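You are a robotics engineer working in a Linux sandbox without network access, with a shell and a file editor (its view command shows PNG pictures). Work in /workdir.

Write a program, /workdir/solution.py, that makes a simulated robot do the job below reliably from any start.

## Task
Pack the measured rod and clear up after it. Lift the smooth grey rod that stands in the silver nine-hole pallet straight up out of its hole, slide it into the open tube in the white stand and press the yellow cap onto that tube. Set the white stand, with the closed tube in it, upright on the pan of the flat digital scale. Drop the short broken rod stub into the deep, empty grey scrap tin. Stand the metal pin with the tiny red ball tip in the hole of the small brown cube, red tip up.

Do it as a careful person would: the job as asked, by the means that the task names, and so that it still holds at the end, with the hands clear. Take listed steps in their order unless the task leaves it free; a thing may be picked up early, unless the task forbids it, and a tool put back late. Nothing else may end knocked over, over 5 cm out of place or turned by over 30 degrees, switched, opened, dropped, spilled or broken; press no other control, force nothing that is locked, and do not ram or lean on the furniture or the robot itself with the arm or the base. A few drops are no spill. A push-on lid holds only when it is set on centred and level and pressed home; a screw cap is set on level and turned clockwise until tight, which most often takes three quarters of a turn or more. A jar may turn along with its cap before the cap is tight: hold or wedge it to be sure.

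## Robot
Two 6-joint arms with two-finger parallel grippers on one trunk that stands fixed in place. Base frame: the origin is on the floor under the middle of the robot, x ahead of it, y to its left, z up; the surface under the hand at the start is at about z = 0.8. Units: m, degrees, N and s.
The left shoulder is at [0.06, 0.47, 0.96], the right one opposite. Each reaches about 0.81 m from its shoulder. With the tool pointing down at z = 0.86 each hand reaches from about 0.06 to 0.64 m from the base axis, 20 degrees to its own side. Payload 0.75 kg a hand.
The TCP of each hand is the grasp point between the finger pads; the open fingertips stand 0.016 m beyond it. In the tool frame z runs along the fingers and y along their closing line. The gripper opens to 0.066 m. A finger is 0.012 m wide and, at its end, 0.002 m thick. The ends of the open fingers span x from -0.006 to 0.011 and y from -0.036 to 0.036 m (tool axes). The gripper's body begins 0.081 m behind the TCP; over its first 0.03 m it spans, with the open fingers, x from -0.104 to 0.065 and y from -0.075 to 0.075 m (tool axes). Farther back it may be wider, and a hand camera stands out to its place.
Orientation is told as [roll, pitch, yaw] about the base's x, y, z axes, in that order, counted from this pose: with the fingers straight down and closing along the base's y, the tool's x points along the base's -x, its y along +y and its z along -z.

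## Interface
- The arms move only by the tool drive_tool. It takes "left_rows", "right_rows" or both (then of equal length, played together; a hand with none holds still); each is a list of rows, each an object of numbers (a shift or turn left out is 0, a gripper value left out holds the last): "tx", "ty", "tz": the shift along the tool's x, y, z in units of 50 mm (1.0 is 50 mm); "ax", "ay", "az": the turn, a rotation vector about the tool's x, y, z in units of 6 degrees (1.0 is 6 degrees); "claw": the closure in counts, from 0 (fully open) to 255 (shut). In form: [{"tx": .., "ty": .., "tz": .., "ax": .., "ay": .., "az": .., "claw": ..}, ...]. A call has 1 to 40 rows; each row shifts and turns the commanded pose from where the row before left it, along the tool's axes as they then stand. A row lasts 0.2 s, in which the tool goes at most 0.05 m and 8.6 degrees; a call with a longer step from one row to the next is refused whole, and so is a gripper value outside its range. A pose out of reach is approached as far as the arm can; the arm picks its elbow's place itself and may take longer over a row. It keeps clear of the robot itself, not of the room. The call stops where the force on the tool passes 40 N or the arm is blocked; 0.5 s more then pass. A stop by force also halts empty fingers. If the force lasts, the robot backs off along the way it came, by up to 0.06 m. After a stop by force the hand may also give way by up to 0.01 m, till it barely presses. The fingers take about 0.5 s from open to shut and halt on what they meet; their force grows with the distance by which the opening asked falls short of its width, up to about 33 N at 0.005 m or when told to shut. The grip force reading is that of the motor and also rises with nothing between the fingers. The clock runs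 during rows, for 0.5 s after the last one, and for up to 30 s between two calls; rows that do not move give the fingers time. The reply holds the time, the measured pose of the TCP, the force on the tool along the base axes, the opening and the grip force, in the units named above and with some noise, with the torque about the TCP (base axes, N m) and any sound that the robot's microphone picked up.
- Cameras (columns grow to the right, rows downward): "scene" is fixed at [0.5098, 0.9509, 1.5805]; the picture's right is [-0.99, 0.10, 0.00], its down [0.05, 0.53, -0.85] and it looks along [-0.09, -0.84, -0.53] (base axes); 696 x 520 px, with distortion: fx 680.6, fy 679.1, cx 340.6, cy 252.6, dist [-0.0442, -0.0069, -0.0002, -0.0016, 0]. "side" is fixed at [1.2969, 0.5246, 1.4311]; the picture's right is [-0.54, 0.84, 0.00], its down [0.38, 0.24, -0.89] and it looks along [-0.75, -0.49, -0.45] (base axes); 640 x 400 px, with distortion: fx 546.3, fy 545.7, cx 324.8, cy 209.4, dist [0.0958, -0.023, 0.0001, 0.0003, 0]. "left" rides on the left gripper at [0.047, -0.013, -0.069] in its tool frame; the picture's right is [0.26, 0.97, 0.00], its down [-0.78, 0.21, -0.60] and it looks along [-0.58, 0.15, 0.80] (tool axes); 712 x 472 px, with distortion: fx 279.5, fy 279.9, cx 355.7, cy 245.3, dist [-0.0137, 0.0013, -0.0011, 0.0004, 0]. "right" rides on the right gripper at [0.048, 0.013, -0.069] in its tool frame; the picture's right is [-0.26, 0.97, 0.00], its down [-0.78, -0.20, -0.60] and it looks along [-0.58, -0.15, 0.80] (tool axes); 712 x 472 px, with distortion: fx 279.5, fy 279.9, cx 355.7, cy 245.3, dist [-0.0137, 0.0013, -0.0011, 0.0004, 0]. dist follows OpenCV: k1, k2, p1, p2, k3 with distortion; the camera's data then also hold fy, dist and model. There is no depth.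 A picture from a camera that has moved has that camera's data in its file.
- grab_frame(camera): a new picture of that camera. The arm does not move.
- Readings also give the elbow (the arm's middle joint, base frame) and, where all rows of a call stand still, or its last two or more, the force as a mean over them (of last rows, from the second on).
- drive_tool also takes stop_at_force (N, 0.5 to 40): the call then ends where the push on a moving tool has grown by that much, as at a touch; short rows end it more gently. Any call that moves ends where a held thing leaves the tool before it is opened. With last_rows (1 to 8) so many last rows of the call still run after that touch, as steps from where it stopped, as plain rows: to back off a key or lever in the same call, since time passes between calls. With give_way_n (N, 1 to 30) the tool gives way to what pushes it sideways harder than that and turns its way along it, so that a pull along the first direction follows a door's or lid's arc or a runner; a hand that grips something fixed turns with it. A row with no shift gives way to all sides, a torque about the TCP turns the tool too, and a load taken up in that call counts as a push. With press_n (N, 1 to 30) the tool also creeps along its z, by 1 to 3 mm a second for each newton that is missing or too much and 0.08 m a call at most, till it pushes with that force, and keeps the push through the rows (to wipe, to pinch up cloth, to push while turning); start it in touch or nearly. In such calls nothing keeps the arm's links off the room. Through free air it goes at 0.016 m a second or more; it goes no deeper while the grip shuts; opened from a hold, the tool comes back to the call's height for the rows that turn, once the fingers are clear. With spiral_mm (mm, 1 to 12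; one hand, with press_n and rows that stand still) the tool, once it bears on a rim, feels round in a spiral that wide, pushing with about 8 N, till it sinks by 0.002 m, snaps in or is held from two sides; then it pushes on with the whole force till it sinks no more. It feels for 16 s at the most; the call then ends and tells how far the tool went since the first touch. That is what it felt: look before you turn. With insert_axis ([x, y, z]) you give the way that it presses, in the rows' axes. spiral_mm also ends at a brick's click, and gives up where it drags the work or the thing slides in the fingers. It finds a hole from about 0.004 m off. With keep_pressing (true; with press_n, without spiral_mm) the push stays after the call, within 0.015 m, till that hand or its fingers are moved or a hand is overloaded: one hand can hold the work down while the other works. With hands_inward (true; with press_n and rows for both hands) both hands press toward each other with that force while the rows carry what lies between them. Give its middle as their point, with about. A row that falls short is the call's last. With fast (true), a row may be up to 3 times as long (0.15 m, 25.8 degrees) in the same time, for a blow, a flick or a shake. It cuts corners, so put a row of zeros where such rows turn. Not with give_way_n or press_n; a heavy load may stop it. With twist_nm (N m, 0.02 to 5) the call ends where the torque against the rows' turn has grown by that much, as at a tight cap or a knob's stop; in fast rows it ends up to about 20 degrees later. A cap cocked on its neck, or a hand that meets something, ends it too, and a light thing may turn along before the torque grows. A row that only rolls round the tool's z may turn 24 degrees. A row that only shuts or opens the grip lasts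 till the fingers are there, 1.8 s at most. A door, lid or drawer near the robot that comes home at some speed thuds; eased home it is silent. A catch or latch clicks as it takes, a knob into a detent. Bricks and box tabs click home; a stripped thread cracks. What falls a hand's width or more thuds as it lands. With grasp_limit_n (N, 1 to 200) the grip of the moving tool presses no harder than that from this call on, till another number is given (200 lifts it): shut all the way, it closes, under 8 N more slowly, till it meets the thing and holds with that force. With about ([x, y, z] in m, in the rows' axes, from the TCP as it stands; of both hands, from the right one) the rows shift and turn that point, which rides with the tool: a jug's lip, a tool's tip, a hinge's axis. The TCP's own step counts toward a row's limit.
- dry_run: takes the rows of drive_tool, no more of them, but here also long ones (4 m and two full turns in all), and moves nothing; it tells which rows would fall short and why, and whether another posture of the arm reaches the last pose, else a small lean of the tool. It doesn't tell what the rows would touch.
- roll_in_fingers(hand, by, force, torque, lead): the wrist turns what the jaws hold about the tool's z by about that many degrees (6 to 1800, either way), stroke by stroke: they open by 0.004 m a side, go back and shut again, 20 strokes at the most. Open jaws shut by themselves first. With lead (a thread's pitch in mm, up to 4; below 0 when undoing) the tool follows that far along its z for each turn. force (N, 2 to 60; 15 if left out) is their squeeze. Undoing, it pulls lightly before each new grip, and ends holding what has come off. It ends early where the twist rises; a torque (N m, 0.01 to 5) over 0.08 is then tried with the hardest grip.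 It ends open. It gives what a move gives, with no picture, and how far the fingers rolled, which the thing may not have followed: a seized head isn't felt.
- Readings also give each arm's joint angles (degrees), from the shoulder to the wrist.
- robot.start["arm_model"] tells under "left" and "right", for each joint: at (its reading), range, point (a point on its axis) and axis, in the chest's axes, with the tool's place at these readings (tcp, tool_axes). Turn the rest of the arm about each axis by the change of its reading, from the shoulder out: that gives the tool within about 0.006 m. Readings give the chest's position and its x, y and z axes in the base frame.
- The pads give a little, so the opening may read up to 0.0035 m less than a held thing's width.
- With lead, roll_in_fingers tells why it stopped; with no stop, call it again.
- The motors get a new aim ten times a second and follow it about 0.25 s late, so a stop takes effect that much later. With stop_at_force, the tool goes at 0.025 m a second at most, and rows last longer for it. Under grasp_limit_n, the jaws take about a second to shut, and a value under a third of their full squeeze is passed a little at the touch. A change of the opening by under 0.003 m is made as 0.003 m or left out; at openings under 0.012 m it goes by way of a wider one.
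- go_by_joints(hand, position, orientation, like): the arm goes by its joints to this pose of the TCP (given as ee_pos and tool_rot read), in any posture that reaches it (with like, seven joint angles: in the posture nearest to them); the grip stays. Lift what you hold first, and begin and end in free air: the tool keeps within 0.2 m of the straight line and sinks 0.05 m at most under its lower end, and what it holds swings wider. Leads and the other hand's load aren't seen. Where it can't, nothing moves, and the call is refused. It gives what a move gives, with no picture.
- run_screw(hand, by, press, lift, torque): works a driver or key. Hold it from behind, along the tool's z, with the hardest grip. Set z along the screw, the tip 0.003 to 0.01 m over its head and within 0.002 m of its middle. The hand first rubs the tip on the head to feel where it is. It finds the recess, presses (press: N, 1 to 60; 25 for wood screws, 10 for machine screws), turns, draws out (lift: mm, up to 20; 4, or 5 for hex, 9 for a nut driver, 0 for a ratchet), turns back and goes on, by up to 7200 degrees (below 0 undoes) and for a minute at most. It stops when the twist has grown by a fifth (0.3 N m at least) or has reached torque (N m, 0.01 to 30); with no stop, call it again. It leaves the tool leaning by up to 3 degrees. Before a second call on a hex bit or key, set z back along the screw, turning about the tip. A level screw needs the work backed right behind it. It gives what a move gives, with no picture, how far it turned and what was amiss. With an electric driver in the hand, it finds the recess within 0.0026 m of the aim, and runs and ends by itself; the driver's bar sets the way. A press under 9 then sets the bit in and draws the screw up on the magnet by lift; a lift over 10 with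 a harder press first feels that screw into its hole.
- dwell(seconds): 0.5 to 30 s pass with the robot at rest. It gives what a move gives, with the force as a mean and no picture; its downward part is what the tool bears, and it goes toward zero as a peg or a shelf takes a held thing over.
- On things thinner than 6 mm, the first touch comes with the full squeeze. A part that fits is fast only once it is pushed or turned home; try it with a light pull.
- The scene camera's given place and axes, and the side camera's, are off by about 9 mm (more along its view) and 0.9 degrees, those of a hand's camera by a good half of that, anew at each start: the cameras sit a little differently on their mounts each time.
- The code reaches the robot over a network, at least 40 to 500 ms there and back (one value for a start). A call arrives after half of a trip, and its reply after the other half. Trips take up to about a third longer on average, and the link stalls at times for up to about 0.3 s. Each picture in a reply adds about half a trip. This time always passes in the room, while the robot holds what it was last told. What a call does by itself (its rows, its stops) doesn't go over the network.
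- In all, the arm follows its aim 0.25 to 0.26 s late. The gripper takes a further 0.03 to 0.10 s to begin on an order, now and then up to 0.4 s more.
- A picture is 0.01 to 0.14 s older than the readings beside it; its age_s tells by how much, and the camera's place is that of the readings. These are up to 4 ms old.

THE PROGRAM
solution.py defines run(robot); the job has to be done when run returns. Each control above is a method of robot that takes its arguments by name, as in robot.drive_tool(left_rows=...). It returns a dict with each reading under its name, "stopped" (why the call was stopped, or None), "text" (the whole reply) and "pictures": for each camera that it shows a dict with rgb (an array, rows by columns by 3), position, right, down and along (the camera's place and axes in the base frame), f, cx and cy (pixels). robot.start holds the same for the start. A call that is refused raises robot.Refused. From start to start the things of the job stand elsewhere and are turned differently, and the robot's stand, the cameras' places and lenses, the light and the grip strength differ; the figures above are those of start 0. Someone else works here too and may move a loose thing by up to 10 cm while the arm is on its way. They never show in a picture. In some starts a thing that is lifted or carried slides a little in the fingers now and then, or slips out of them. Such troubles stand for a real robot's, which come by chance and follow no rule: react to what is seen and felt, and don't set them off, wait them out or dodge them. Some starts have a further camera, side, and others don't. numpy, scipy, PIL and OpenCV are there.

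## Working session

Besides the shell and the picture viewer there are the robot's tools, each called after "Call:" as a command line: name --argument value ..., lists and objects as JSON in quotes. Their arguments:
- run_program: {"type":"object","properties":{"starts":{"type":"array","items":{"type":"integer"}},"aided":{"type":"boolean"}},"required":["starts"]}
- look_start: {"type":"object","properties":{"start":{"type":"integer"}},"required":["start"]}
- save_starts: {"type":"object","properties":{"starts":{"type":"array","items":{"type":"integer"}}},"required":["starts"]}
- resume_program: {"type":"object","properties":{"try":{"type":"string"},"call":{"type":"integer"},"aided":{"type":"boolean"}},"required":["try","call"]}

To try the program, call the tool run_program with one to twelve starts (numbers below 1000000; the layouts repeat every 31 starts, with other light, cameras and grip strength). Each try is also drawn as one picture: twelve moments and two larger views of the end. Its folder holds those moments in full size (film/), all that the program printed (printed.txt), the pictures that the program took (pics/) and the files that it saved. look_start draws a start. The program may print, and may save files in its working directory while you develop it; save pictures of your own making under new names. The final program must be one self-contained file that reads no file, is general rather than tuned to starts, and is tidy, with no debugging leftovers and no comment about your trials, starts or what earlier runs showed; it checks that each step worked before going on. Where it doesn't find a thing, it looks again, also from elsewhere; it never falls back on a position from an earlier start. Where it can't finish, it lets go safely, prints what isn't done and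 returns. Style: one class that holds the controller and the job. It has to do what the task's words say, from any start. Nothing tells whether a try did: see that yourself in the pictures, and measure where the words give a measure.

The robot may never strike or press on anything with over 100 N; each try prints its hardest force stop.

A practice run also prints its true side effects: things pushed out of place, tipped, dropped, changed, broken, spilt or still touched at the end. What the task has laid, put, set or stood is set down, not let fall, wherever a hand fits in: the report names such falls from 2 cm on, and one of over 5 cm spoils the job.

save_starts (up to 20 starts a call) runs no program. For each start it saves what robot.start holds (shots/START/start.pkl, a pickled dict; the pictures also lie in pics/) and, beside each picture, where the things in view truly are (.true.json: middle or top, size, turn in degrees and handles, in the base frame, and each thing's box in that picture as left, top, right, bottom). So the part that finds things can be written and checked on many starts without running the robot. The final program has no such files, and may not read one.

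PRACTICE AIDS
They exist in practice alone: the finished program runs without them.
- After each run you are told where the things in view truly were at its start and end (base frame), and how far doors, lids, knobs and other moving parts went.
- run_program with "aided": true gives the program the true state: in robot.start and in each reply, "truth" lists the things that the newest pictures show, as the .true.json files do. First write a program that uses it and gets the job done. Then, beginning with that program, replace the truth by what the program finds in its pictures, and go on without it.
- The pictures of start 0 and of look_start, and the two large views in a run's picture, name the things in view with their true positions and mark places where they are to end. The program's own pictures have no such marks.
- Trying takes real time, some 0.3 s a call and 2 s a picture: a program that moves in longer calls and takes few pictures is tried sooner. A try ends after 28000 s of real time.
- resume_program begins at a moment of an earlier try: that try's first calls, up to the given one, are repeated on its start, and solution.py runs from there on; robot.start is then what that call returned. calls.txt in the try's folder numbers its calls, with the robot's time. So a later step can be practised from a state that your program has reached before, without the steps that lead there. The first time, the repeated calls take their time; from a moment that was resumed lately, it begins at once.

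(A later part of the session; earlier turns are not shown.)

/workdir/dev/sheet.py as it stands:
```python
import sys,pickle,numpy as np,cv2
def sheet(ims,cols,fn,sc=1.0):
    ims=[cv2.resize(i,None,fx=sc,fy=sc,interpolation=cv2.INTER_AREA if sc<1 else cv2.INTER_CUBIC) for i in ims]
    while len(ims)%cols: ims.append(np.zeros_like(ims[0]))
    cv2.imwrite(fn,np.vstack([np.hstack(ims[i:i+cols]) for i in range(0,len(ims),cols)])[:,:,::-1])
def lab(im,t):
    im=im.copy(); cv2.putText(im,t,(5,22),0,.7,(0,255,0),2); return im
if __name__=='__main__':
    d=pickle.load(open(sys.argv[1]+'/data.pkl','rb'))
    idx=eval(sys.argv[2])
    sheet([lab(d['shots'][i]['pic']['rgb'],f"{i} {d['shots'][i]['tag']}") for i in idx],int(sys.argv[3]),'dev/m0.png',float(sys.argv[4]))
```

Call:
run_program --starts '[52,53,54,55,56,57,58,59,60,61,62,69]' --aided true

```text
start 52: the program ran to its end; ended at 539 s after 340 calls; force stops 0; side effects: none; picture: runs/028_start52/film.png
truly, at the start (base frame, m): carbide rod blank middle [0.519, -0.363, 0.894], turned 180.0 degrees; yellow cap packing tube top [0.55, -0.237, 0.809], turned 180.0 degrees; packing tube middle [0.55, -0.237, 0.85], turned 180.0 degrees; tube stand middle [0.55, -0.237, 0.82], turned 180.0 degrees; flat digital scale pan top [0.588, -0.087, 0.818], turned -90.0 degrees; broken rod stub middle [0.389, -0.003, 0.815], turned 41.0 degrees; carbide scrap tin middle [0.477, 0.081, 0.838], turned 86.0 degrees; ruby tipped master pin middle [0.455, -0.368, 0.869], turned 180.0 degrees; master pin stand bore top [0.37, -0.287, 0.808], turned 180.0 degrees; master pin stand middle [0.37, -0.287, 0.82], turned 180.0 degrees; tube cap middle [0.42, -0.217, 0.814], turned 180.0 degrees; oil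 felt tin middle [0.38, 0.193, 0.808], turned 180.0 degrees; aluminium rod pallet middle [0.482, -0.405, 0.833], turned 180.0 degrees; flat digital scale tare button middle [0.484, -0.142, 0.819], slid to -0.0 (shut 0.0, open 0.002); felt oiling block middle [0.39, 0.313, 0.812], turned -165.0 degrees; flat digital scale middle [0.57, -0.087, 0.809], turned -90.0 degrees
truly, at the end (base frame, m): carbide rod blank middle [0.58, -0.088, 0.878], turned -173.0 degrees; yellow cap packing tube top [0.58, -0.088, 0.827], turned -164.0 degrees; packing tube middle [0.58, -0.088, 0.868], turned -164.0 degrees; tube stand middle [0.581, -0.088, 0.838], turned -165.0 degrees; flat digital scale pan top [0.588, -0.087, 0.818], turned -90.0 degrees; broken rod stub middle [0.467, 0.097, 0.81], turned 6.0 degrees; carbide scrap tin middle [0.477, 0.083, 0.838], turned 86.0 degrees; ruby tipped master pin middle [0.37, -0.29, 0.852], turned 6.0 degrees; master pin stand bore top [0.371, -0.29, 0.808], turned 179.0 degrees; rubber stamp middle [0.4, 0.5, 0.839], turned -100.0 degrees; master pin stand middle [0.371, -0.29, 0.82], turned 179.0 degrees; aluminium rod pallet middle [0.482, -0.405, 0.833], turned 180.0 degrees; felt oiling block middle [0.39, 0.313, 0.812], turned -165.0 degrees; oil felt tin middle [0.38, 0.193, 0.808], turned 180.0 degrees; bench brush middle [0.617, 0.447, 0.822], turned -160.0 degrees; machine hatch door middle [0.39, -0.696, 1.366], slid to 0.0 (shut 0.0, open 0.37)
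truly, parts that move: flat digital scale tare button slides from 0 (shut) to 2 (open) mm: -0 at the start, -0 to -0 on the way, -0 at the end; ink pad lid turns from 0 (shut) to 180 (open) degrees: 180 at the start, 180 to 180 on the way, 180 at the end; machine hatch door slides from 0 (shut) to 370 (open) mm: 0 at the start, 0 to 0 on the way, 0 at the end

start 53: the program ran to its end; ended at 471 s after 268 calls; force stops 0; side effects: none; picture: runs/028_start53/film.png
truly, at the start (base frame, m): carbide rod blank middle [0.469, -0.26, 0.894], turned 180.0 degrees; yellow cap packing tube top [0.5, -0.134, 0.809], turned 180.0 degrees; packing tube middle [0.5, -0.134, 0.85], turned 180.0 degrees; tube stand middle [0.5, -0.134, 0.82], turned 180.0 degrees; flat digital scale pan top [0.538, 0.016, 0.818], turned -90.0 degrees; broken rod stub middle [0.372, -0.007, 0.815], turned 145.0 degrees; carbide scrap tin middle [0.338, 0.123, 0.838], turned 28.0 degrees; ruby tipped master pin middle [0.405, -0.265, 0.869], turned 180.0 degrees; master pin stand bore top [0.32, -0.184, 0.808], turned 180.0 degrees; flat digital scale tare button middle [0.434, -0.039, 0.819], slid to -0.0 (shut 0.0, open 0.002); tube cap middle [0.37, -0.114, 0.814], turned 180.0 degrees; master pin stand middle [0.32, -0.184, 0.82], turned 180.0 degrees; flat digital scale middle [0.52, 0.016, 0.809], turned -90.0 degrees; aluminium rod pallet middle [0.432, -0.302, 0.833], turned 180.0 degrees; oil felt tin middle [0.33, 0.296, 0.808], turned 180.0 degrees; felt oiling block middle [0.34, 0.416, 0.812], turned -165.0 degrees
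truly, at the end (base frame, m): carbide rod blank middle [0.529, 0.007, 0.878], turned -98.0 degrees; yellow cap packing tube top [0.53, 0.008, 0.827], turned -112.0 degrees; packing tube middle [0.53, 0.008, 0.868], turned -112.0 degrees; tube stand middle [0.529, 0.008, 0.838], turned -119.0 degrees; flat digital scale pan top [0.538, 0.016, 0.818], turned -90.0 degrees; broken rod stub middle [0.337, 0.145, 0.81], turned -155.0 degrees; carbide scrap tin middle [0.337, 0.125, 0.838], turned 29.0 degrees; ruby tipped master pin middle [0.32, -0.187, 0.852], turned 7.0 degrees; master pin stand bore top [0.32, -0.187, 0.808], turned 179.0 degrees; rubber stamp middle [0.35, 0.5, 0.839], turned -100.0 degrees; felt oiling block middle [0.34, 0.416, 0.812], turned -165.0 degrees; aluminium rod pallet middle [0.432, -0.302, 0.833], turned 180.0 degrees; oil felt tin middle [0.33, 0.296, 0.808], turned 180.0 degrees; ink pad lid middle [0.365, 0.627, 0.803], turned to 180.0 degrees (shut 0.0, open 180.0); master pin stand middle [0.32, -0.187, 0.82], turned 179.0 degrees; bench brush middle [0.567, 0.447, 0.822], turned -160.0 degrees
truly, parts that move: flat digital scale tare button slides from 0 (shut) to 2 (open) mm: -0 at the start, -0 to -0 on the way, -0 at the end; ink pad lid turns from 0 (shut) to 180 (open) degrees: 180 at the start, 180 to 180 on the way, 180 at the end; machine hatch door slides from 0 (shut) to 370 (open) mm: 0 at the start, 0 to 0 on the way, 0 at the end

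start 54: the program ran to its end; ended at 470 s after 271 calls; force stops 0; side effects: none; picture: runs/028_start54/film.png
truly, at the start (base frame, m): carbide rod blank middle [0.569, -0.345, 0.894], turned -180.0 degrees; yellow cap packing tube top [0.6, -0.218, 0.809], turned -180.0 degrees; packing tube middle [0.6, -0.218, 0.85], turned -180.0 degrees; tube stand middle [0.6, -0.218, 0.82], turned -180.0 degrees; flat digital scale pan top [0.638, -0.068, 0.818], turned -90.0 degrees; broken rod stub middle [0.481, -0.091, 0.815], turned 59.0 degrees; carbide scrap tin middle [0.47, 0.093, 0.838], turned 42.0 degrees; ruby tipped master pin middle [0.505, -0.349, 0.869], turned -180.0 degrees; master pin stand bore top [0.42, -0.268, 0.808], turned -180.0 degrees; master pin stand middle [0.42, -0.268, 0.82], turned -180.0 degrees; oil felt tin middle [0.43, 0.212, 0.808], turned -180.0 degrees; flat digital scale tare button middle [0.534, -0.123, 0.819], slid to -0.0 (shut 0.0, open 0.002); tube cap middle [0.47, -0.198, 0.814], turned -180.0 degrees; aluminium rod pallet middle [0.532, -0.387, 0.833], turned -180.0 degrees; flat digital scale middle [0.62, -0.068, 0.809], turned -90.0 degrees; felt oiling block middle [0.44, 0.332, 0.812], turned -165.0 degrees
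truly, at the end (base frame, m): carbide rod blank middle [0.63, -0.074, 0.878], turned 174.0 degrees; yellow cap packing tube top [0.63, -0.075, 0.827], turned -174.0 degrees; packing tube middle [0.63, -0.075, 0.868], turned -174.0 degrees; tube stand middle [0.63, -0.075, 0.838], turned -165.0 degrees; flat digital scale pan top [0.638, -0.068, 0.818], turned -90.0 degrees; broken rod stub middle [0.486, 0.085, 0.81], turned 88.0 degrees; carbide scrap tin middle [0.472, 0.093, 0.838], turned 42.0 degrees; ruby tipped master pin middle [0.421, -0.269, 0.852], turned 8.0 degrees; master pin stand bore top [0.42, -0.27, 0.808], turned 179.0 degrees; rubber stamp middle [0.45, 0.55, 0.839], turned -100.0 degrees; felt oiling block middle [0.44, 0.332, 0.812], turned -165.0 degrees; master pin stand middle [0.42, -0.27, 0.82], turned 179.0 degrees; aluminium rod pallet middle [0.532, -0.387, 0.833], turned -180.0 degrees; oil felt tin middle [0.43, 0.212, 0.808], turned -180.0 degrees; machine hatch door middle [0.44, -0.645, 1.366], slid to 0.0 (shut 0.0, open 0.37); chuck jaw middle [0.4, -0.807, 1.145], slid to -0.0 (shut 0.0, open 0.003)
truly, parts that move: flat digital scale tare button slides from 0 (shut) to 2 (open) mm: -0 at the start, -0 to -0 on the way, -0 at the end; ink pad lid turns from 0 (shut) to 180 (open) degrees: 180 at the start, 180 to 180 on the way, 180 at the end; chuck jaw slides from 0 (shut) to 3 (open) mm: -0 at the start, -0 to -0 on the way, -0 at the end; machine hatch door slides from 0 (shut) to 370 (open) mm: 0 at the start, 0 to 0 on the way, 0 at the end

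start 55: the program ran to its end; ended at 609 s after 292 calls; force stops 0; side effects: none; picture: runs/028_start55/film.png
truly, at the start (base frame, m): carbide rod blank middle [0.519, -0.23, 0.894], turned -180.0 degrees; yellow cap packing tube top [0.55, -0.103, 0.809], turned -180.0 degrees; packing tube middle [0.55, -0.103, 0.85], turned -180.0 degrees; tube stand middle [0.55, -0.103, 0.82], turned -180.0 degrees; flat digital scale pan top [0.588, 0.047, 0.818], turned -90.0 degrees; broken rod stub middle [0.423, 0.043, 0.815], turned 96.0 degrees; carbide scrap tin middle [0.386, 0.127, 0.838], turned 86.0 degrees; ruby tipped master pin middle [0.455, -0.234, 0.869], turned -180.0 degrees; master pin stand bore top [0.37, -0.153, 0.808], turned -180.0 degrees; master pin stand middle [0.37, -0.153, 0.82], turned -180.0 degrees; aluminium rod pallet middle [0.482, -0.272, 0.833], turned -180.0 degrees; flat digital scale tare button middle [0.484, -0.008, 0.819], slid to -0.0 (shut 0.0, open 0.002); tube cap middle [0.42, -0.083, 0.814], turned -180.0 degrees; oil felt tin middle [0.38, 0.327, 0.808], turned -180.0 degrees; flat digital scale middle [0.57, 0.047, 0.809], turned -90.0 degrees; felt oiling block middle [0.39, 0.447, 0.812], turned -165.0 degrees
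truly, at the end (base frame, m): carbide rod blank middle [0.57, 0.027, 0.878], turned -128.0 degrees; yellow cap packing tube top [0.57, 0.026, 0.827], turned -124.0 degrees; packing tube middle [0.57, 0.026, 0.868], turned -124.0 degrees; tube stand middle [0.571, 0.026, 0.838], turned -135.0 degrees; flat digital scale pan top [0.588, 0.047, 0.818], turned -90.0 degrees; broken rod stub middle [0.38, 0.127, 0.819], turned 61.0 degrees; carbide scrap tin middle [0.386, 0.127, 0.838], turned 86.0 degrees; ruby tipped master pin middle [0.37, -0.156, 0.852], turned 20.0 degrees; master pin stand bore top [0.371, -0.156, 0.808], turned -180.0 degrees; felt oiling block middle [0.39, 0.447, 0.812], turned -165.0 degrees; rubber stamp middle [0.4, 0.55, 0.839], turned -100.0 degrees; oil felt tin middle [0.38, 0.327, 0.808], turned -180.0 degrees; aluminium rod pallet middle [0.482, -0.272, 0.833], turned 180.0 degrees; machine hatch door middle [0.39, -0.645, 1.366], slid to 0.0 (shut 0.0, open 0.37); bench brush middle [0.617, 0.497, 0.822], turned -160.0 degrees; master pin stand middle [0.371, -0.156, 0.82], turned -180.0 degrees
truly, parts that move: flat digital scale tare button slides from 0 (shut) to 2 (open) mm: -0 at the start, -0 to -0 on the way, -0 at the end; ink pad lid turns from 0 (shut) to 180 (open) degrees: 180 at the start, 180 to 180 on the way, 180 at the end; machine hatch door slides from 0 (shut) to 370 (open) mm: 0 at the start, 0 to 0 on the way, 0 at the end; measuring spindle turns from 0 (shut) to 360 (open) degrees: 0 at the start, 0 to 0 on the way, 0 at the end

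start 56: the program ran to its end; ended at 652 s after 342 calls; force stops 0; side effects: none; picture: runs/028_start56/film.png
truly, at the start (base frame, m): carbide rod blank middle [0.469, -0.201, 0.894], turned 180.0 degrees; yellow cap packing tube top [0.5, -0.075, 0.809], turned 180.0 degrees; packing tube middle [0.5, -0.075, 0.85], turned 180.0 degrees; tube stand middle [0.5, -0.075, 0.82], turned 180.0 degrees; flat digital scale pan top [0.538, 0.075, 0.818], turned -90.0 degrees; broken rod stub middle [0.348, 0.113, 0.815], turned -156.0 degrees; carbide scrap tin middle [0.348, 0.243, 0.838], turned -161.0 degrees; ruby tipped master pin middle [0.405, -0.206, 0.869], turned 180.0 degrees; master pin stand bore top [0.32, -0.125, 0.808], turned 180.0 degrees; tube cap middle [0.37, -0.055, 0.814], turned 180.0 degrees; flat digital scale tare button middle [0.434, 0.02, 0.819], slid to -0.0 (shut 0.0, open 0.002); master pin stand middle [0.32, -0.125, 0.82], turned 180.0 degrees; aluminium rod pallet middle [0.432, -0.243, 0.833], turned 180.0 degrees; flat digital scale middle [0.52, 0.075, 0.809], turned -90.0 degrees; oil felt tin middle [0.33, 0.355, 0.808], turned 180.0 degrees
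truly, at the end (base frame, m): carbide rod blank middle [0.519, 0.069, 0.878], turned -125.0 degrees; yellow cap packing tube top [0.518, 0.068, 0.827], turned -135.0 degrees; packing tube middle [0.518, 0.068, 0.868], turned -135.0 degrees; tube stand middle [0.519, 0.067, 0.838], turned -120.0 degrees; flat digital scale pan top [0.538, 0.075, 0.818], turned -90.0 degrees; broken rod stub middle [0.329, 0.24, 0.81], turned 97.0 degrees; carbide scrap tin middle [0.347, 0.243, 0.838], turned -161.0 degrees; ruby tipped master pin middle [0.319, -0.124, 0.852], turned -146.0 degrees; master pin stand bore top [0.319, -0.124, 0.808], turned -180.0 degrees; felt oiling block middle [0.34, 0.475, 0.812], turned -165.0 degrees; oil felt tin middle [0.33, 0.355, 0.808], turned 180.0 degrees; rubber stamp middle [0.35, 0.55, 0.839], turned -100.0 degrees; aluminium rod pallet middle [0.432, -0.243, 0.833], turned 180.0 degrees; bench brush middle [0.567, 0.497, 0.822], turned -160.0 degrees; machine hatch door middle [0.34, -0.646, 1.366], slid to 0.0 (shut 0.0, open 0.37); measuring spindle middle [0.3, -0.82, 1.124], turned to 0.0 degrees (shut 0.0, open 360.0)
truly, parts that move: flat digital scale tare button slides from 0 (shut) to 2 (open) mm: -0 at the start, -0 to -0 on the way, -0 at the end; machine hatch door slides from 0 (shut) to 370 (open) mm: 0 at the start, 0 to 0 on the way, 0 at the end; ink pad lid turns from 0 (shut) to 180 (open) degrees: 180 at the start, 180 to 180 on the way, 180 at the end; measuring spindle turns from 0 (shut) to 360 (open) degrees: 0 at the start, 0 to 0 on the way, 0 at the end

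start 57: the program ran to its end; ended at 803 s after 394 calls; force stops 0; side effects: tube tipped; tube was pushed out of place; picture: runs/028_start57/film.png
truly, at the start (base frame, m): carbide rod blank middle [0.569, -0.34, 0.894], turned 180.0 degrees; yellow cap packing tube top [0.6, -0.214, 0.809], turned 180.0 degrees; packing tube middle [0.6, -0.214, 0.85], turned 180.0 degrees; tube stand middle [0.6, -0.214, 0.82], turned 180.0 degrees; flat digital scale pan top [0.638, -0.064, 0.818], turned -90.0 degrees; broken rod stub middle [0.422, 0.042, 0.815], turned 81.0 degrees; carbide scrap tin middle [0.489, 0.102, 0.838], turned -81.0 degrees; ruby tipped master pin middle [0.505, -0.345, 0.869], turned 180.0 degrees; master pin stand bore top [0.42, -0.264, 0.808], turned 180.0 degrees; master pin stand middle [0.42, -0.264, 0.82], turned 180.0 degrees; oil felt tin middle [0.43, 0.216, 0.808], turned 180.0 degrees; tube cap middle [0.47, -0.194, 0.814], turned 180.0 degrees; flat digital scale tare button middle [0.534, -0.119, 0.819], slid to -0.0 (shut 0.0, open 0.002); aluminium rod pallet middle [0.532, -0.382, 0.833], turned 180.0 degrees; flat digital scale middle [0.62, -0.064, 0.809], turned -90.0 degrees; felt oiling block middle [0.44, 0.336, 0.812], turned -165.0 degrees
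truly, at the end (base frame, m): carbide rod blank middle [0.587, -0.268, 0.808], turned 56.0 degrees; yellow cap packing tube top [0.628, -0.299, 0.809], turned 54.0 degrees; packing tube middle [0.596, -0.274, 0.809], turned 54.0 degrees; tube stand middle [0.6, -0.214, 0.82], turned 180.0 degrees; flat digital scale pan top [0.638, -0.064, 0.818], turned -90.0 degrees; broken rod stub middle [0.476, 0.108, 0.81], turned 64.0 degrees; carbide scrap tin middle [0.489, 0.102, 0.838], turned -81.0 degrees; ruby tipped master pin middle [0.42, -0.264, 0.852], turned 7.0 degrees; master pin stand bore top [0.421, -0.264, 0.808], turned 179.0 degrees; felt oiling block middle [0.44, 0.336, 0.812], turned -165.0 degrees; master pin stand middle [0.421, -0.264, 0.82], turned 179.0 degrees; aluminium rod pallet middle [0.532, -0.382, 0.833], turned -180.0 degrees; oil felt tin middle [0.43, 0.216, 0.808], turned 180.0 degrees; machine hatch door middle [0.44, -0.646, 1.366], slid to 0.0 (shut 0.0, open 0.37); chuck jaw middle [0.4, -0.807, 1.145], slid to -0.0 (shut 0.0, open 0.003); tube cap middle [0.421, -0.137, 0.814], turned -137.0 degrees
truly, parts that move: flat digital scale tare button slides from 0 (shut) to 2 (open) mm: -0 at the start, -0 to -0 on the way, -0 at the end; ink pad lid turns from 0 (shut) to 180 (open) degrees: 180 at the start, 180 to 180 on the way, 180 at the end; machine hatch door slides from 0 (shut) to 370 (open) mm: 0 at the start, 0 to 0 on the way, 0 at the end; log-in key turns from 0 (shut) to 90 (open) degrees: 90 at the start, 90 to 90 on the way, 90 at the end; machine emergency stop slides from 0 (shut) to 6 (open) mm: 0 at the start, 0 to 0 on the way, 0 at the end; measure start button slides from 0 (shut) to 3 (open) mm: -0 at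 the start, -0 to -0 on the way, -0 at the end; chuck jaw slides from 0 (shut) to 3 (open) mm: -0 at the start, -0 to -0 on the way, -0 at the end
Not done: the rod ha
Not done: the cap ha
Not done: the stand

start 58: the program ran to its end; ended at 468 s after 292 calls; force stops 1, the hardest at 40 N; side effects: none; picture: runs/028_start58/film.png
truly, at the start (base frame, m): carbide rod blank middle [0.469, -0.437, 0.894], turned 180.0 degrees; yellow cap packing tube top [0.5, -0.311, 0.809], turned 180.0 degrees; packing tube middle [0.5, -0.311, 0.85], turned 180.0 degrees; tube stand middle [0.5, -0.311, 0.82], turned 180.0 degrees; flat digital scale pan top [0.538, -0.161, 0.818], turned -90.0 degrees; broken rod stub middle [0.33, -0.171, 0.815], turned 180.0 degrees; carbide scrap tin middle [0.393, 0.002, 0.838], turned -131.0 degrees; ruby tipped master pin middle [0.405, -0.442, 0.869], turned 180.0 degrees; master pin stand bore top [0.32, -0.361, 0.808], turned 180.0 degrees; rubber stamp middle [0.35, 0.55, 0.839], turned -100.0 degrees; aluminium rod pallet middle [0.432, -0.479, 0.833], turned 180.0 degrees; master pin stand middle [0.32, -0.361, 0.82], turned 180.0 degrees; machine hatch door middle [0.34, -0.646, 1.366], slid to 0.0 (shut 0.0, open 0.37); bench brush middle [0.567, 0.497, 0.822], turned -160.0 degrees; tube cap middle [0.37, -0.291, 0.814], turned 180.0 degrees; chuck jaw middle [0.3, -0.807, 1.145], slid to -0.0 (shut 0.0, open 0.003)
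truly, at the end (base frame, m): carbide rod blank middle [0.541, -0.161, 0.878], turned -163.0 degrees; yellow cap packing tube top [0.541, -0.161, 0.827], turned -169.0 degrees; packing tube middle [0.541, -0.161, 0.868], turned -169.0 degrees; tube stand middle [0.54, -0.161, 0.838], turned 180.0 degrees; flat digital scale pan top [0.538, -0.161, 0.818], turned -90.0 degrees; broken rod stub middle [0.393, -0.013, 0.81], turned 175.0 degrees; carbide scrap tin middle [0.393, 0.002, 0.838], turned -131.0 degrees; ruby tipped master pin middle [0.32, -0.365, 0.852], turned -10.0 degrees; master pin stand bore top [0.32, -0.365, 0.808], turned -179.0 degrees; master pin stand middle [0.32, -0.365, 0.82], turned -179.0 degrees; aluminium rod pallet middle [0.432, -0.479, 0.833], turned 180.0 degrees; rubber stamp middle [0.35, 0.55, 0.839], turned -100.0 degrees; felt oiling block middle [0.34, 0.239, 0.812], turned -165.0 degrees; bench brush middle [0.567, 0.497, 0.822], turned -160.0 degrees; machine hatch door middle [0.34, -0.646, 1.366], slid to 0.0 (shut 0.0, open 0.37); flat digital scale tare button middle [0.434, -0.216, 0.819], slid to -0.0 (shut 0.0, open 0.002)
truly, parts that move: machine hatch door slides from 0 (shut) to 370 (open) mm: 0 at the start, 0 to 0 on the way, 0 at the end; chuck jaw slides from 0 (shut) to 3 (open) mm: -0 at the start, -0 to -0 on the way, -0 at the end; flat digital scale tare button slides from 0 (shut) to 2 (open) mm: -0 at the start, -0 to -0 on the way, -0 at the end; ink pad lid turns from 0 (shut) to 180 (open) degrees: 180 at the start, 180 to 180 on the way, 180 at the end

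start 59: the program ran to its end; ended at 537 s after 289 calls; force stops 0; side effects: none; picture: runs/028_start59/film.png
truly, at the start (base frame, m): carbide rod blank middle [0.519, -0.415, 0.894], turned -180.0 degrees; yellow cap packing tube top [0.55, -0.288, 0.809], turned -180.0 degrees; packing tube middle [0.55, -0.288, 0.85], turned -180.0 degrees; tube stand middle [0.55, -0.288, 0.82], turned -180.0 degrees; flat digital scale pan top [0.588, -0.138, 0.818], turned -90.0 degrees; broken rod stub middle [0.423, -0.092, 0.815], turned -36.0 degrees; carbide scrap tin middle [0.375, 0.003, 0.838], turned -151.0 degrees; ruby tipped master pin middle [0.455, -0.419, 0.869], turned -180.0 degrees; master pin stand bore top [0.37, -0.338, 0.808], turned -180.0 degrees; rubber stamp middle [0.4, 0.55, 0.839], turned -100.0 degrees; master pin stand middle [0.37, -0.338, 0.82], turned -180.0 degrees; aluminium rod pallet middle [0.482, -0.457, 0.833], turned -180.0 degrees; machine hatch door middle [0.39, -0.645, 1.366], slid to 0.0 (shut 0.0, open 0.37); bench brush middle [0.617, 0.497, 0.822], turned -160.0 degrees; tube cap middle [0.42, -0.268, 0.814], turned -180.0 degrees; felt oiling block middle [0.39, 0.262, 0.812], turned -165.0 degrees
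truly, at the end (base frame, m): carbide rod blank middle [0.59, -0.138, 0.878], turned 156.0 degrees; yellow cap packing tube top [0.591, -0.138, 0.827], turned 169.0 degrees; packing tube middle [0.591, -0.138, 0.868], turned 169.0 degrees; tube stand middle [0.591, -0.138, 0.838], turned 180.0 degrees; flat digital scale pan top [0.588, -0.138, 0.818], turned -90.0 degrees; broken rod stub middle [0.477, 0.027, 0.81], turned -57.0 degrees; carbide scrap tin middle [0.463, 0.022, 0.838], turned -150.0 degrees; ruby tipped master pin middle [0.371, -0.34, 0.852], turned 3.0 degrees; master pin stand bore top [0.371, -0.339, 0.808], turned 179.0 degrees; master pin stand middle [0.371, -0.339, 0.82], turned 179.0 degrees; rubber stamp middle [0.4, 0.55, 0.839], turned -100.0 degrees; aluminium rod pallet middle [0.482, -0.457, 0.833], turned 180.0 degrees; felt oiling block middle [0.39, 0.262, 0.812], turned -165.0 degrees; machine hatch door middle [0.39, -0.645, 1.366], slid to 0.0 (shut 0.0, open 0.37); chuck jaw middle [0.35, -0.807, 1.145], slid to -0.0 (shut 0.0, open 0.003); bench brush middle [0.617, 0.497, 0.822], turned -160.0 degrees
truly, parts that move: machine hatch door slides from 0 (shut) to 370 (open) mm: 0 at the start, 0 to 0 on the way, 0 at the end; chuck jaw slides from 0 (shut) to 3 (open) mm: -0 at the start, -0 to -0 on the way, -0 at the end; flat digital scale tare button slides from 0 (shut) to 2 (open) mm: -0 at the start, -0 to -0 on the way, -0 at the end; ink pad lid turns from 0 (shut) to 180 (open) degrees: 180 at the start, 180 to 180 on the way, 180 at the end

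start 60: the program ran to its end; ended at 547 s after 350 calls; force stops 0; side effects: none; picture: runs/028_start60/film.png
truly, at the start (base frame, m): carbide rod blank middle [0.469, -0.278, 0.894], turned -180.0 degrees; yellow cap packing tube top [0.5, -0.152, 0.809], turned -180.0 degrees; packing tube middle [0.5, -0.152, 0.85], turned -180.0 degrees; tube stand middle [0.5, -0.152, 0.82], turned -180.0 degrees; flat digital scale pan top [0.538, -0.002, 0.818], turned -90.0 degrees; broken rod stub middle [0.33, -0.084, 0.815], turned 144.0 degrees; carbide scrap tin middle [0.327, 0.073, 0.838], turned -103.0 degrees; ruby tipped master pin middle [0.405, -0.282, 0.869], turned -180.0 degrees; master pin stand bore top [0.32, -0.202, 0.808], turned -180.0 degrees; flat digital scale tare button middle [0.434, -0.057, 0.819], slid to -0.0 (shut 0.0, open 0.002); tube cap middle [0.37, -0.132, 0.814], turned -180.0 degrees; aluminium rod pallet middle [0.432, -0.32, 0.833], turned -180.0 degrees; master pin stand middle [0.32, -0.202, 0.82], turned -180.0 degrees; flat digital scale middle [0.52, -0.002, 0.809], turned -90.0 degrees; oil felt tin middle [0.33, 0.278, 0.808], turned -180.0 degrees; felt oiling block middle [0.34, 0.398, 0.812], turned -165.0 degrees
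truly, at the end (base frame, m): carbide rod blank middle [0.529, -0.011, 0.878], turned -141.0 degrees; yellow cap packing tube top [0.529, -0.012, 0.827], turned -140.0 degrees; packing tube middle [0.529, -0.012, 0.868], turned -140.0 degrees; tube stand middle [0.53, -0.013, 0.838], turned -122.0 degrees; flat digital scale pan top [0.538, -0.002, 0.818], turned -90.0 degrees; broken rod stub middle [0.329, 0.056, 0.81], turned -178.0 degrees; carbide scrap tin middle [0.327, 0.073, 0.838], turned -103.0 degrees; ruby tipped master pin middle [0.32, -0.204, 0.852], turned -173.0 degrees; master pin stand bore top [0.32, -0.204, 0.808], turned 179.0 degrees; rubber stamp middle [0.35, 0.5, 0.839], turned -100.0 degrees; felt oiling block middle [0.34, 0.398, 0.812], turned -165.0 degrees; aluminium rod pallet middle [0.432, -0.32, 0.833], turned 180.0 degrees; oil felt tin middle [0.33, 0.278, 0.808], turned -180.0 degrees; ink pad lid middle [0.365, 0.627, 0.803], turned to 180.0 degrees (shut 0.0, open 180.0); master pin stand middle [0.32, -0.204, 0.82], turned 179.0 degrees; bench brush middle [0.567, 0.447, 0.822], turned -160.0 degrees
truly, parts that move: flat digital scale tare button slides from 0 (shut) to 2 (open) mm: -0 at the start, -0 to -0 on the way, -0 at the end; ink pad lid turns from 0 (shut) to 180 (open) degrees: 180 at the start, 180 to 180 on the way, 180 at the end; machine hatch door slides from 0 (shut) to 370 (open) mm: 0 at the start, 0 to 0 on the way, 0 at the end

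start 61: the program ran to its end; ended at 525 s after 315 calls; force stops 0; side effects: none; picture: runs/028_start61/film.png
truly, at the start (base frame, m): carbide rod blank middle [0.518, -0.276, 0.894], turned 180.0 degrees; yellow cap packing tube top [0.549, -0.15, 0.809], turned 180.0 degrees; packing tube middle [0.549, -0.15, 0.85], turned 180.0 degrees; tube stand middle [0.549, -0.15, 0.82], turned 180.0 degrees; flat digital scale pan top [0.587, 0.0, 0.818], turned -90.0 degrees; broken rod stub middle [0.356, 0.019, 0.815], turned 113.0 degrees; carbide scrap tin middle [0.338, 0.138, 0.838], turned -75.0 degrees; ruby tipped master pin middle [0.454, -0.281, 0.869], turned 180.0 degrees; master pin stand bore top [0.369, -0.2, 0.808], turned 180.0 degrees; master pin stand middle [0.369, -0.2, 0.82], turned 180.0 degrees; aluminium rod pallet middle [0.481, -0.318, 0.833], turned 180.0 degrees; tube cap middle [0.419, -0.13, 0.814], turned 180.0 degrees; flat digital scale tare button middle [0.483, -0.055, 0.819], slid to -0.0 (shut 0.0, open 0.002); oil felt tin middle [0.379, 0.28, 0.808], turned 180.0 degrees; flat digital scale middle [0.569, 0.0, 0.809], turned -90.0 degrees
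truly, at the end (base frame, m): carbide rod blank middle [0.58, -0.01, 0.878], turned -132.0 degrees; yellow cap packing tube top [0.58, -0.01, 0.827], turned -143.0 degrees; packing tube middle [0.58, -0.01, 0.868], turned -143.0 degrees; tube stand middle [0.58, -0.01, 0.838], turned -150.0 degrees; flat digital scale pan top [0.587, 0.0, 0.818], turned -90.0 degrees; broken rod stub middle [0.348, 0.157, 0.81], turned -170.0 degrees; carbide scrap tin middle [0.338, 0.139, 0.838], turned -75.0 degrees; ruby tipped master pin middle [0.37, -0.202, 0.852], turned 20.0 degrees; master pin stand bore top [0.37, -0.202, 0.808], turned 180.0 degrees; felt oiling block middle [0.389, 0.4, 0.812], turned -165.0 degrees; rubber stamp middle [0.35, 0.55, 0.839], turned -100.0 degrees; oil felt tin middle [0.379, 0.28, 0.808], turned 180.0 degrees; aluminium rod pallet middle [0.481, -0.318, 0.833], turned 180.0 degrees; bench brush middle [0.567, 0.497, 0.822], turned -160.0 degrees; master pin stand middle [0.37, -0.202, 0.82], turned 180.0 degrees; machine hatch door middle [0.34, -0.646, 1.366], slid to 0.0 (shut 0.0, open 0.37)
truly, parts that move: flat digital scale tare button slides from 0 (shut) to 2 (open) mm: -0 at the start, -0 to -0 on the way, -0 at the end; machine hatch door slides from 0 (shut) to 370 (open) mm: 0 at the start, 0 to 0 on the way, 0 at the end; ink pad lid turns from 0 (shut) to 180 (open) degrees: 180 at the start, 180 to 180 on the way, 180 at the end; measuring spindle turns from 0 (shut) to 360 (open) degrees: 0 at the start, 0 to 0 on the way, 0 at the end

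start 62: the program ran to its end; ended at 598 s after 340 calls; force stops 0; side effects: none; picture: runs/028_start62/film.png
truly, at the start (base frame, m): carbide rod blank middle [0.519, -0.22, 0.894], turned -180.0 degrees; yellow cap packing tube top [0.55, -0.094, 0.809], turned -180.0 degrees; packing tube middle [0.55, -0.094, 0.85], turned -180.0 degrees; tube stand middle [0.55, -0.094, 0.82], turned -180.0 degrees; flat digital scale pan top [0.588, 0.056, 0.818], turned -90.0 degrees; broken rod stub middle [0.432, -0.009, 0.815], turned -173.0 degrees; carbide scrap tin middle [0.396, 0.154, 0.838], turned 104.0 degrees; ruby tipped master pin middle [0.455, -0.224, 0.869], turned -180.0 degrees; master pin stand bore top [0.37, -0.144, 0.808], turned -180.0 degrees; aluminium rod pallet middle [0.482, -0.262, 0.833], turned -180.0 degrees; master pin stand middle [0.37, -0.144, 0.82], turned -180.0 degrees; tube cap middle [0.42, -0.074, 0.814], turned -180.0 degrees; flat digital scale tare button middle [0.484, 0.001, 0.819], slid to -0.0 (shut 0.0, open 0.002); flat digital scale middle [0.57, 0.056, 0.809], turned -90.0 degrees; oil felt tin middle [0.38, 0.336, 0.808], turned -180.0 degrees
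truly, at the end (base frame, m): carbide rod blank middle [0.57, 0.035, 0.878], turned -141.0 degrees; yellow cap packing tube top [0.57, 0.035, 0.827], turned -155.0 degrees; packing tube middle [0.57, 0.035, 0.868], turned -155.0 degrees; tube stand middle [0.57, 0.035, 0.838], turned -135.0 degrees; flat digital scale pan top [0.588, 0.056, 0.818], turned -90.0 degrees; broken rod stub middle [0.412, 0.153, 0.81], turned -92.0 degrees; carbide scrap tin middle [0.396, 0.154, 0.838], turned 104.0 degrees; ruby tipped master pin middle [0.372, -0.145, 0.852], turned 23.0 degrees; master pin stand bore top [0.372, -0.146, 0.808], turned -180.0 degrees; felt oiling block middle [0.39, 0.456, 0.812], turned -165.0 degrees; rubber stamp middle [0.4, 0.55, 0.839], turned -100.0 degrees; oil felt tin middle [0.38, 0.336, 0.808], turned -180.0 degrees; aluminium rod pallet middle [0.482, -0.262, 0.833], turned 180.0 degrees; machine hatch door middle [0.39, -0.645, 1.366], slid to 0.0 (shut 0.0, open 0.37); master pin stand middle [0.372, -0.146, 0.82], turned -180.0 degrees; ink pad lid middle [0.415, 0.677, 0.803], turned to 180.0 degrees (shut 0.0, open 180.0)
truly, parts that move: flat digital scale tare button slides from 0 (shut) to 2 (open) mm: -0 at the start, -0 to -0 on the way, -0 at the end; ink pad lid turns from 0 (shut) to 180 (open) degrees: 180 at the start, 180 to 180 on the way, 180 at the end; machine hatch door slides from 0 (shut) to 370 (open) mm: 0 at the start, 0 to 0 on the way, 0 at the end

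start 69: the program ran to its end; ended at 724 s after 406 calls; force stops 1, the hardest at 40 N; side effects: none; picture: runs/028_start69/film.png
truly, at the start (base frame, m): carbide rod blank middle [0.569, -0.217, 0.894], turned 180.0 degrees; yellow cap packing tube top [0.6, -0.091, 0.809], turned 180.0 degrees; packing tube middle [0.6, -0.091, 0.85], turned 180.0 degrees; tube stand middle [0.6, -0.091, 0.82], turned 180.0 degrees; flat digital scale pan top [0.638, 0.059, 0.818], turned -90.0 degrees; broken rod stub middle [0.509, -0.059, 0.815], turned -53.0 degrees; carbide scrap tin middle [0.427, 0.215, 0.838], turned -166.0 degrees; ruby tipped master pin middle [0.505, -0.222, 0.869], turned 180.0 degrees; master pin stand bore top [0.42, -0.141, 0.808], turned 180.0 degrees; master pin stand middle [0.42, -0.141, 0.82], turned 180.0 degrees; tube cap middle [0.47, -0.071, 0.814], turned 180.0 degrees; aluminium rod pallet middle [0.532, -0.259, 0.833], turned 180.0 degrees; flat digital scale tare button middle [0.534, 0.004, 0.819], slid to -0.0 (shut 0.0, open 0.002); oil felt tin middle [0.43, 0.339, 0.808], turned 180.0 degrees; flat digital scale middle [0.62, 0.059, 0.809], turned -90.0 degrees
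truly, at the end (base frame, m): carbide rod blank middle [0.619, 0.039, 0.878], turned -139.0 degrees; yellow cap packing tube top [0.619, 0.039, 0.827], turned -132.0 degrees; packing tube middle [0.619, 0.039, 0.868], turned -132.0 degrees; tube stand middle [0.619, 0.039, 0.838], turned -135.0 degrees; flat digital scale pan top [0.638, 0.059, 0.818], turned -90.0 degrees; broken rod stub middle [0.442, 0.214, 0.81], turned -92.0 degrees; carbide scrap tin middle [0.427, 0.215, 0.838], turned -166.0 degrees; ruby tipped master pin middle [0.421, -0.141, 0.852], turned 31.0 degrees; master pin stand bore top [0.421, -0.142, 0.808], turned 179.0 degrees; felt oiling block middle [0.44, 0.459, 0.812], turned -165.0 degrees; oil felt tin middle [0.43, 0.339, 0.808], turned 180.0 degrees; rubber stamp middle [0.45, 0.55, 0.839], turned -100.0 degrees; aluminium rod pallet middle [0.532, -0.259, 0.833], turned 180.0 degrees; machine hatch door middle [0.44, -0.646, 1.366], slid to 0.0 (shut 0.0, open 0.37); master pin stand middle [0.421, -0.142, 0.82], turned 179.0 degrees; bench brush middle [0.667, 0.497, 0.822], turned -160.0 degrees
truly, parts that move: flat digital scale tare button slides from 0 (shut) to 2 (open) mm: -0 at the start, -0 to -0 on the way, -0 at the end; ink pad lid turns from 0 (shut) to 180 (open) degrees: 180 at the start, 180 to 180 on the way, 180 at the end; machine hatch door slides from 0 (shut) to 370 (open) mm: 0 at the start, 0 to 0 on the way, 0 at the end
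```

```bash
cd /workdir/dev; cat > sm <<'EOF'
#!/bin/bash
for d in /workdir/runs/$1_*; do echo -n "${d##*start}: "; grep "SETBACK\|DROP\|STOPPED\|< enter\|> enter\|> search" $d/log.txt | tr -s ' ' | sed 's/^ //; s/STOPPED.*(\(.\).* hand): the \([a-z]*\).*/STOP-\1-\2/; s/SETBACK the //; s/[0-9]* > enter [a-z]* //; s/ < enter True/+/; s/ < enter False/-/; s/> search/S/' | uniq -f1 | cut -c1-60 | paste -sd'|' | sed 's/\(rod\|cap\|pin\)|/\1 /g; s/ |/|/g'; done
EOF
chmod +x sm; ./sm 028
```

```text
52: rod 95-|rod 134-|rod 154+|cap 209+|pin 328+ 
53: rod 81+|cap 138+|pin 257+ 
54: rod 84+|cap 140+|pin 260+ 
55: rod 86+|cap 145+|224 pin has been moved.|pin 279+ 
56: rod 91-|rod 128-|rod 152+|cap 210+|pin 330+ 
57: rod 98-|rod 128-|rod 150+|cap 211 tube is not where it was.|221 S tube|256 tube was not found.|256 S tube|292 tube was not found.|306 S tube|306 tube was not found.|306 S tube|306 tube was not found.|306 S tube|306 tube was not found.|306 S tube|306 tube was not found.|306 S tube|306 tube was not found.|306 S tube|306 tube was not found.|306 S tube|306 tube was not found.|pin 385+|393 S tube|393 tube was not found.|393 S tube|393 tube was not found.|393 S tube|393 tube was not found.|393 S tube|393 tube was not found.|393 S tube|393 tube was not found.|393 S tube|393 tube was not found.|393 S tube|393 tube was not found.|393 S tube|393 tube was not found.|393 S tube|393 tube was not found.|393 S tube|393 tube was not found.
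58: rod 83+|cap 138+|167 STOP-r-force|pin 280+ 
59: rod 82+|cap 135+|203 S tin|216 tin has been moved.|pin 278+ 
60: rod 85+|cap 157-|cap 191-|cap 217+|pin 338+ 
61: rod 82+|cap 151-|cap 185+|pin 304+ 
62: rod 87+|cap 153-|cap 173-|cap 201+|pin 327+ 
69: rod 104-|rod 118-|rod 141+|cap 200+|230 STOP-r-force|pin 302 pin is not where it was.|pin 317 pin is not where it was.|pin 331 pin is not where it was.|pin 392+ 
```

```bash
cd /workdir/dev && W=150 ./lg 28_57 180 226; ./py show.py "28_57:35,36,37,38,39,40" 3 1 150,60,610,400
```

```text
180 . r 4 [592.9 -222.0 136.1] lag [-0.4 1.8 19.6] gap 24.6 Fz -1 miss [0.8 -0.8 3.7] rot [0.1 -0.2 0.1] 
181 . r 1 [592.2 -222.3 137.5] lag [3.3 1.2 25.6] gap 24.6 Fz -11 miss [1.6 -0.9 2.4] rot [0.1 -0.5 0.1] 
182 . r 1 [593.8 -222.0 139.8] lag [4.2 0.7 26.5] gap 24.6 Fz -9 miss [-0.1 -0.3 0.0] rot [-0.0 -0.1 0.1] 
182 > slide right 3 10 1.5
183 . r 1 [595.7 -221.6 141.4] lag [-0.7 -1.0 -4.2] gap 24.6 Fz 7 miss [-2.7 0.3 -14.7] rot [0.1 0.7 0.1] 
184 . r 2 [593.7 -222.3 136.9] lag [0.1 -0.7 -2.7] gap 24.6 Fz 5 miss [-0.5 0.0 -10.2] rot [0.1 0.6 0.1] 
185 . r 2 [593.0 -222.8 134.3] lag [0.5 -0.2 -3.1] gap 24.6 Fz 6 miss [0.2 0.2 -7.6] rot [0.1 0.7 0.0] 
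186 . r 2 [593.7 -222.3 133.0] lag [-0.1 -0.5 -4.8] gap 24.6 Fz 6 miss [-0.7 0.0 -6.3] rot [0.2 0.9 0.1] 
187 . r 2 [593.5 -222.0 131.6] lag [-0.2 -0.9 -6.4] gap 24.6 Fz 8 miss [-0.6 -0.3 -4.9] rot [0.2 1.0 0.1] 
188 . r 2 [593.7 -222.4 128.6] lag [-0.6 -0.8 -6.4] gap 24.6 Fz 6 miss [-0.6 0.1 -1.9] rot [0.1 1.0 0.0] 
189 . r 1 [593.8 -222.1 126.8] lag [-1.2 -1.1 -6.1] gap 24.6 Fz 8 miss [-0.9 -0.0 -0.1] rot [0.2 1.1 0.0] 
189 < slide 0.1 
190 PIC 37 r scale 1.00 stand 1.00 tube 0.83 cap 0.76 | cap in hand [8.8 0.3 19.6] ax [24.8 -0.0]
190 > slide right 1.5 5 0.7
191 . r 1 [592.5 -222.5 124.2] lag [-1.2 -0.2 -5.3] gap 24.6 Fz 7 miss [-2.4 0.6 -3.6] rot [0.2 0.9 0.2] 
192 . r 1 [591.9 -223.1 122.1] lag [-1.6 0.1 -4.4] gap 24.6 Fz 6 miss [-1.6 0.8 -1.5] rot [0.2 0.9 0.2] 
193 . r 1 [590.5 -223.7 119.6] lag [-1.3 0.7 -2.9] gap 24.6 Fz 6 miss [0.0 0.6 1.1] rot [0.1 0.7 0.1] 
193 < slide -0.9 
193 > slide right 1.5 5 0.7
194 . r 1 [590.5 -223.6 119.1] lag [1.3 0.7 -3.8] gap 24.6 Fz 4 miss [1.9 -0.0 -3.4] rot [0.1 0.7 0.1] 
195 . r 1 [590.4 -223.5 116.1] lag [2.1 1.0 -2.1] gap 24.6 Fz 4 miss [2.0 -0.2 -0.3] rot [0.1 0.4 0.2] 
196 . r 1 [590.4 -223.5 114.2] lag [3.2 1.5 -0.7] gap 24.6 Fz 2 miss [2.1 -0.2 1.6] rot [0.0 0.2 0.2] 
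196 < slide -0.7 
196 > slide right 1.5 5 0.7
197 . r 1 [591.4 -223.2 113.7] lag [3.9 0.3 -1.1] gap 24.6 Fz 3 miss [4.9 -1.2 0.3] rot [0.3 0.3 0.4] 
198 . r 1 [594.3 -221.9 113.9] lag [2.9 -0.5 -0.8] gap 24.6 Fz -1 miss [1.6 -1.0 0.0] rot [0.3 0.5 0.3] 
199 . r 1 [595.7 -221.8 113.8] lag [2.9 -0.6 -0.8] gap 24.6 Fz -0 miss [0.4 -0.4 0.1] rot [0.3 0.5 0.3] 
199 < slide 0.4 
200 . r 5 [598.8 -221.0 114.6] lag [3.9 -1.1 -1.6] gap 24.6 Fz 0 
200 > slide right 1.5 5 0.7
201 . r 1 [601.1 -220.5 115.0] lag [3.2 -1.1 -2.8] gap 24.6 Fz 1 miss [0.1 -0.5 -3.0] rot [0.0 -0.1 0.1] 
202 . r 1 [601.3 -220.5 115.0] lag [3.3 -1.3 -4.5] gap 24.6 Fz 3 miss [-0.1 -0.4 -3.0] rot [0.1 -0.1 0.1] 
203 . r 1 [602.0 -220.4 114.8] lag [2.8 -1.6 -6.1] gap 24.6 Fz 7 miss [-0.9 -0.2 -2.8] rot [0.1 0.1 0.1] 
204 . r 1 [602.5 -220.1 114.6] lag [2.2 -2.1 -7.8] gap 24.6 Fz 7 miss [-1.5 -0.2 -2.6] rot [0.1 0.2 -0.0] 
205 . r 1 [602.8 -219.4 114.4] lag [1.4 -3.2 -9.2] gap 24.6 Fz 9 miss [-2.1 -0.7 -2.4] rot [0.2 0.5 0.1] 
205 < slide 0.6 
206 . r 4 [605.7 -219.2 115.3] lag [2.7 -3.6 -10.1] gap 24.6 Fz 3 
206 > slide right 1.5 5 0.7
207 . r 1 [607.1 -219.2 115.1] lag [2.9 -3.1 -10.9] gap 24.6 Fz 8 miss [-2.0 -0.1 -4.9] rot [-0.0 0.7 -0.1] 
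208 . r 2 [608.2 -218.4 114.9] lag [0.7 -4.4 -12.8] gap 24.6 Fz 11 miss [-3.4 -0.3 -4.7] rot [0.1 1.1 -0.4] 
209 . r 2 [608.1 -218.1 112.5] lag [-1.1 -5.7 -12.7] gap 24.6 Fz 13 miss [-3.6 -0.7 -2.3] rot [0.2 1.3 -0.4] 
210 NOTE heard snap
210 . r 2 [607.5 -219.0 109.5] lag [-2.0 -5.9 -11.2] gap 24.6 Fz 14 miss [-2.7 -0.1 0.7] rot [0.2 1.4 -0.4] 
210 < slide -1.5 
211 PIC 38 r tube 0.31 cap 0.78 | cap in hand [9.3 0.3 19.1] ax [27.2 0.0]
211 SETBACK the tube is not where it was.
211 > cap_tube
212 . r 9 [599.3 -219.9 146.3] lag [0.4 -0.1 15.1] gap 24.6 Fz -1 
213 PIC 39 r scale 0.99 rod 0.23 stand 0.82 tube 0.54 cap 0.84 | cap in hand [9.3 0.3 19.1] ax [27.7 0.1]
213 > relocate tube
213 > confirm tube
214 . r 11 [559.5 -240.1 220.5] lag [-2.1 -0.0 22.6] gap 24.6 Fz 2 
215 PIC 40 r scale 0.99 cap 0.80 rod 0.00 stand 0.68 tube 0.00 | cap in hand [9.4 0.3 19.1] ax [27.8 0.1]
216 . r 11 [537.3 -213.9 249.6] lag [2.7 1.2 1.0] gap 24.6 Fz -12 
217 PIC 41 r pallet 0.93 scale 1.00 cap 0.84 rod 0.12 pin 0.88 stand 0.38 tube 0.19 | cap in hand [9.4 0.3 19.1] ax [27.8 0.1]
218 . r 22 [517.2 -348.7 250.1] lag [-1.5 0.7 15.2] gap 24.6 Fz -0 
219 PIC 42 r scale 0.95 tin 0.86 cap 0.75 stub 0.96 stand 0.86 tube 0.00 | cap in hand [9.4 0.3 19.1] ax [27.9 0.1]
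219 < confirm False
219 > confirm stand
220 . r 12 [572.5 -259.4 168.7] lag [1.6 0.9 5.1] gap 24.6 Fz -5 
221 PIC 43 r scale 1.00 cap 0.83 stand 0.93 | cap in hand [9.4 0.3 19.0] ax [27.9 0.1]
221 < confirm True
221 > search tube
222 . r 35 [586.5 -224.6 199.7] lag [2.7 -0.3 2.3] gap 24.6 Fz -10 
223 PIC 44 r pallet 1.00 scale 0.73 stand 1.00 tin 0.62 cap 0.87 pin 0.86 stub 0.97 | cap in hand [9.4 0.3 19.0] ax [27.9 0.2]
225 . r 51 [540.4 -160.0 197.3] lag [-1.2 -1.4 21.9] gap 24.6 Fz 4 
226 PIC 45 r scale 0.70 stand 1.00 cap 0.88 | cap in hand [9.3 0.3 18.9] ax [27.8 0.2]
```

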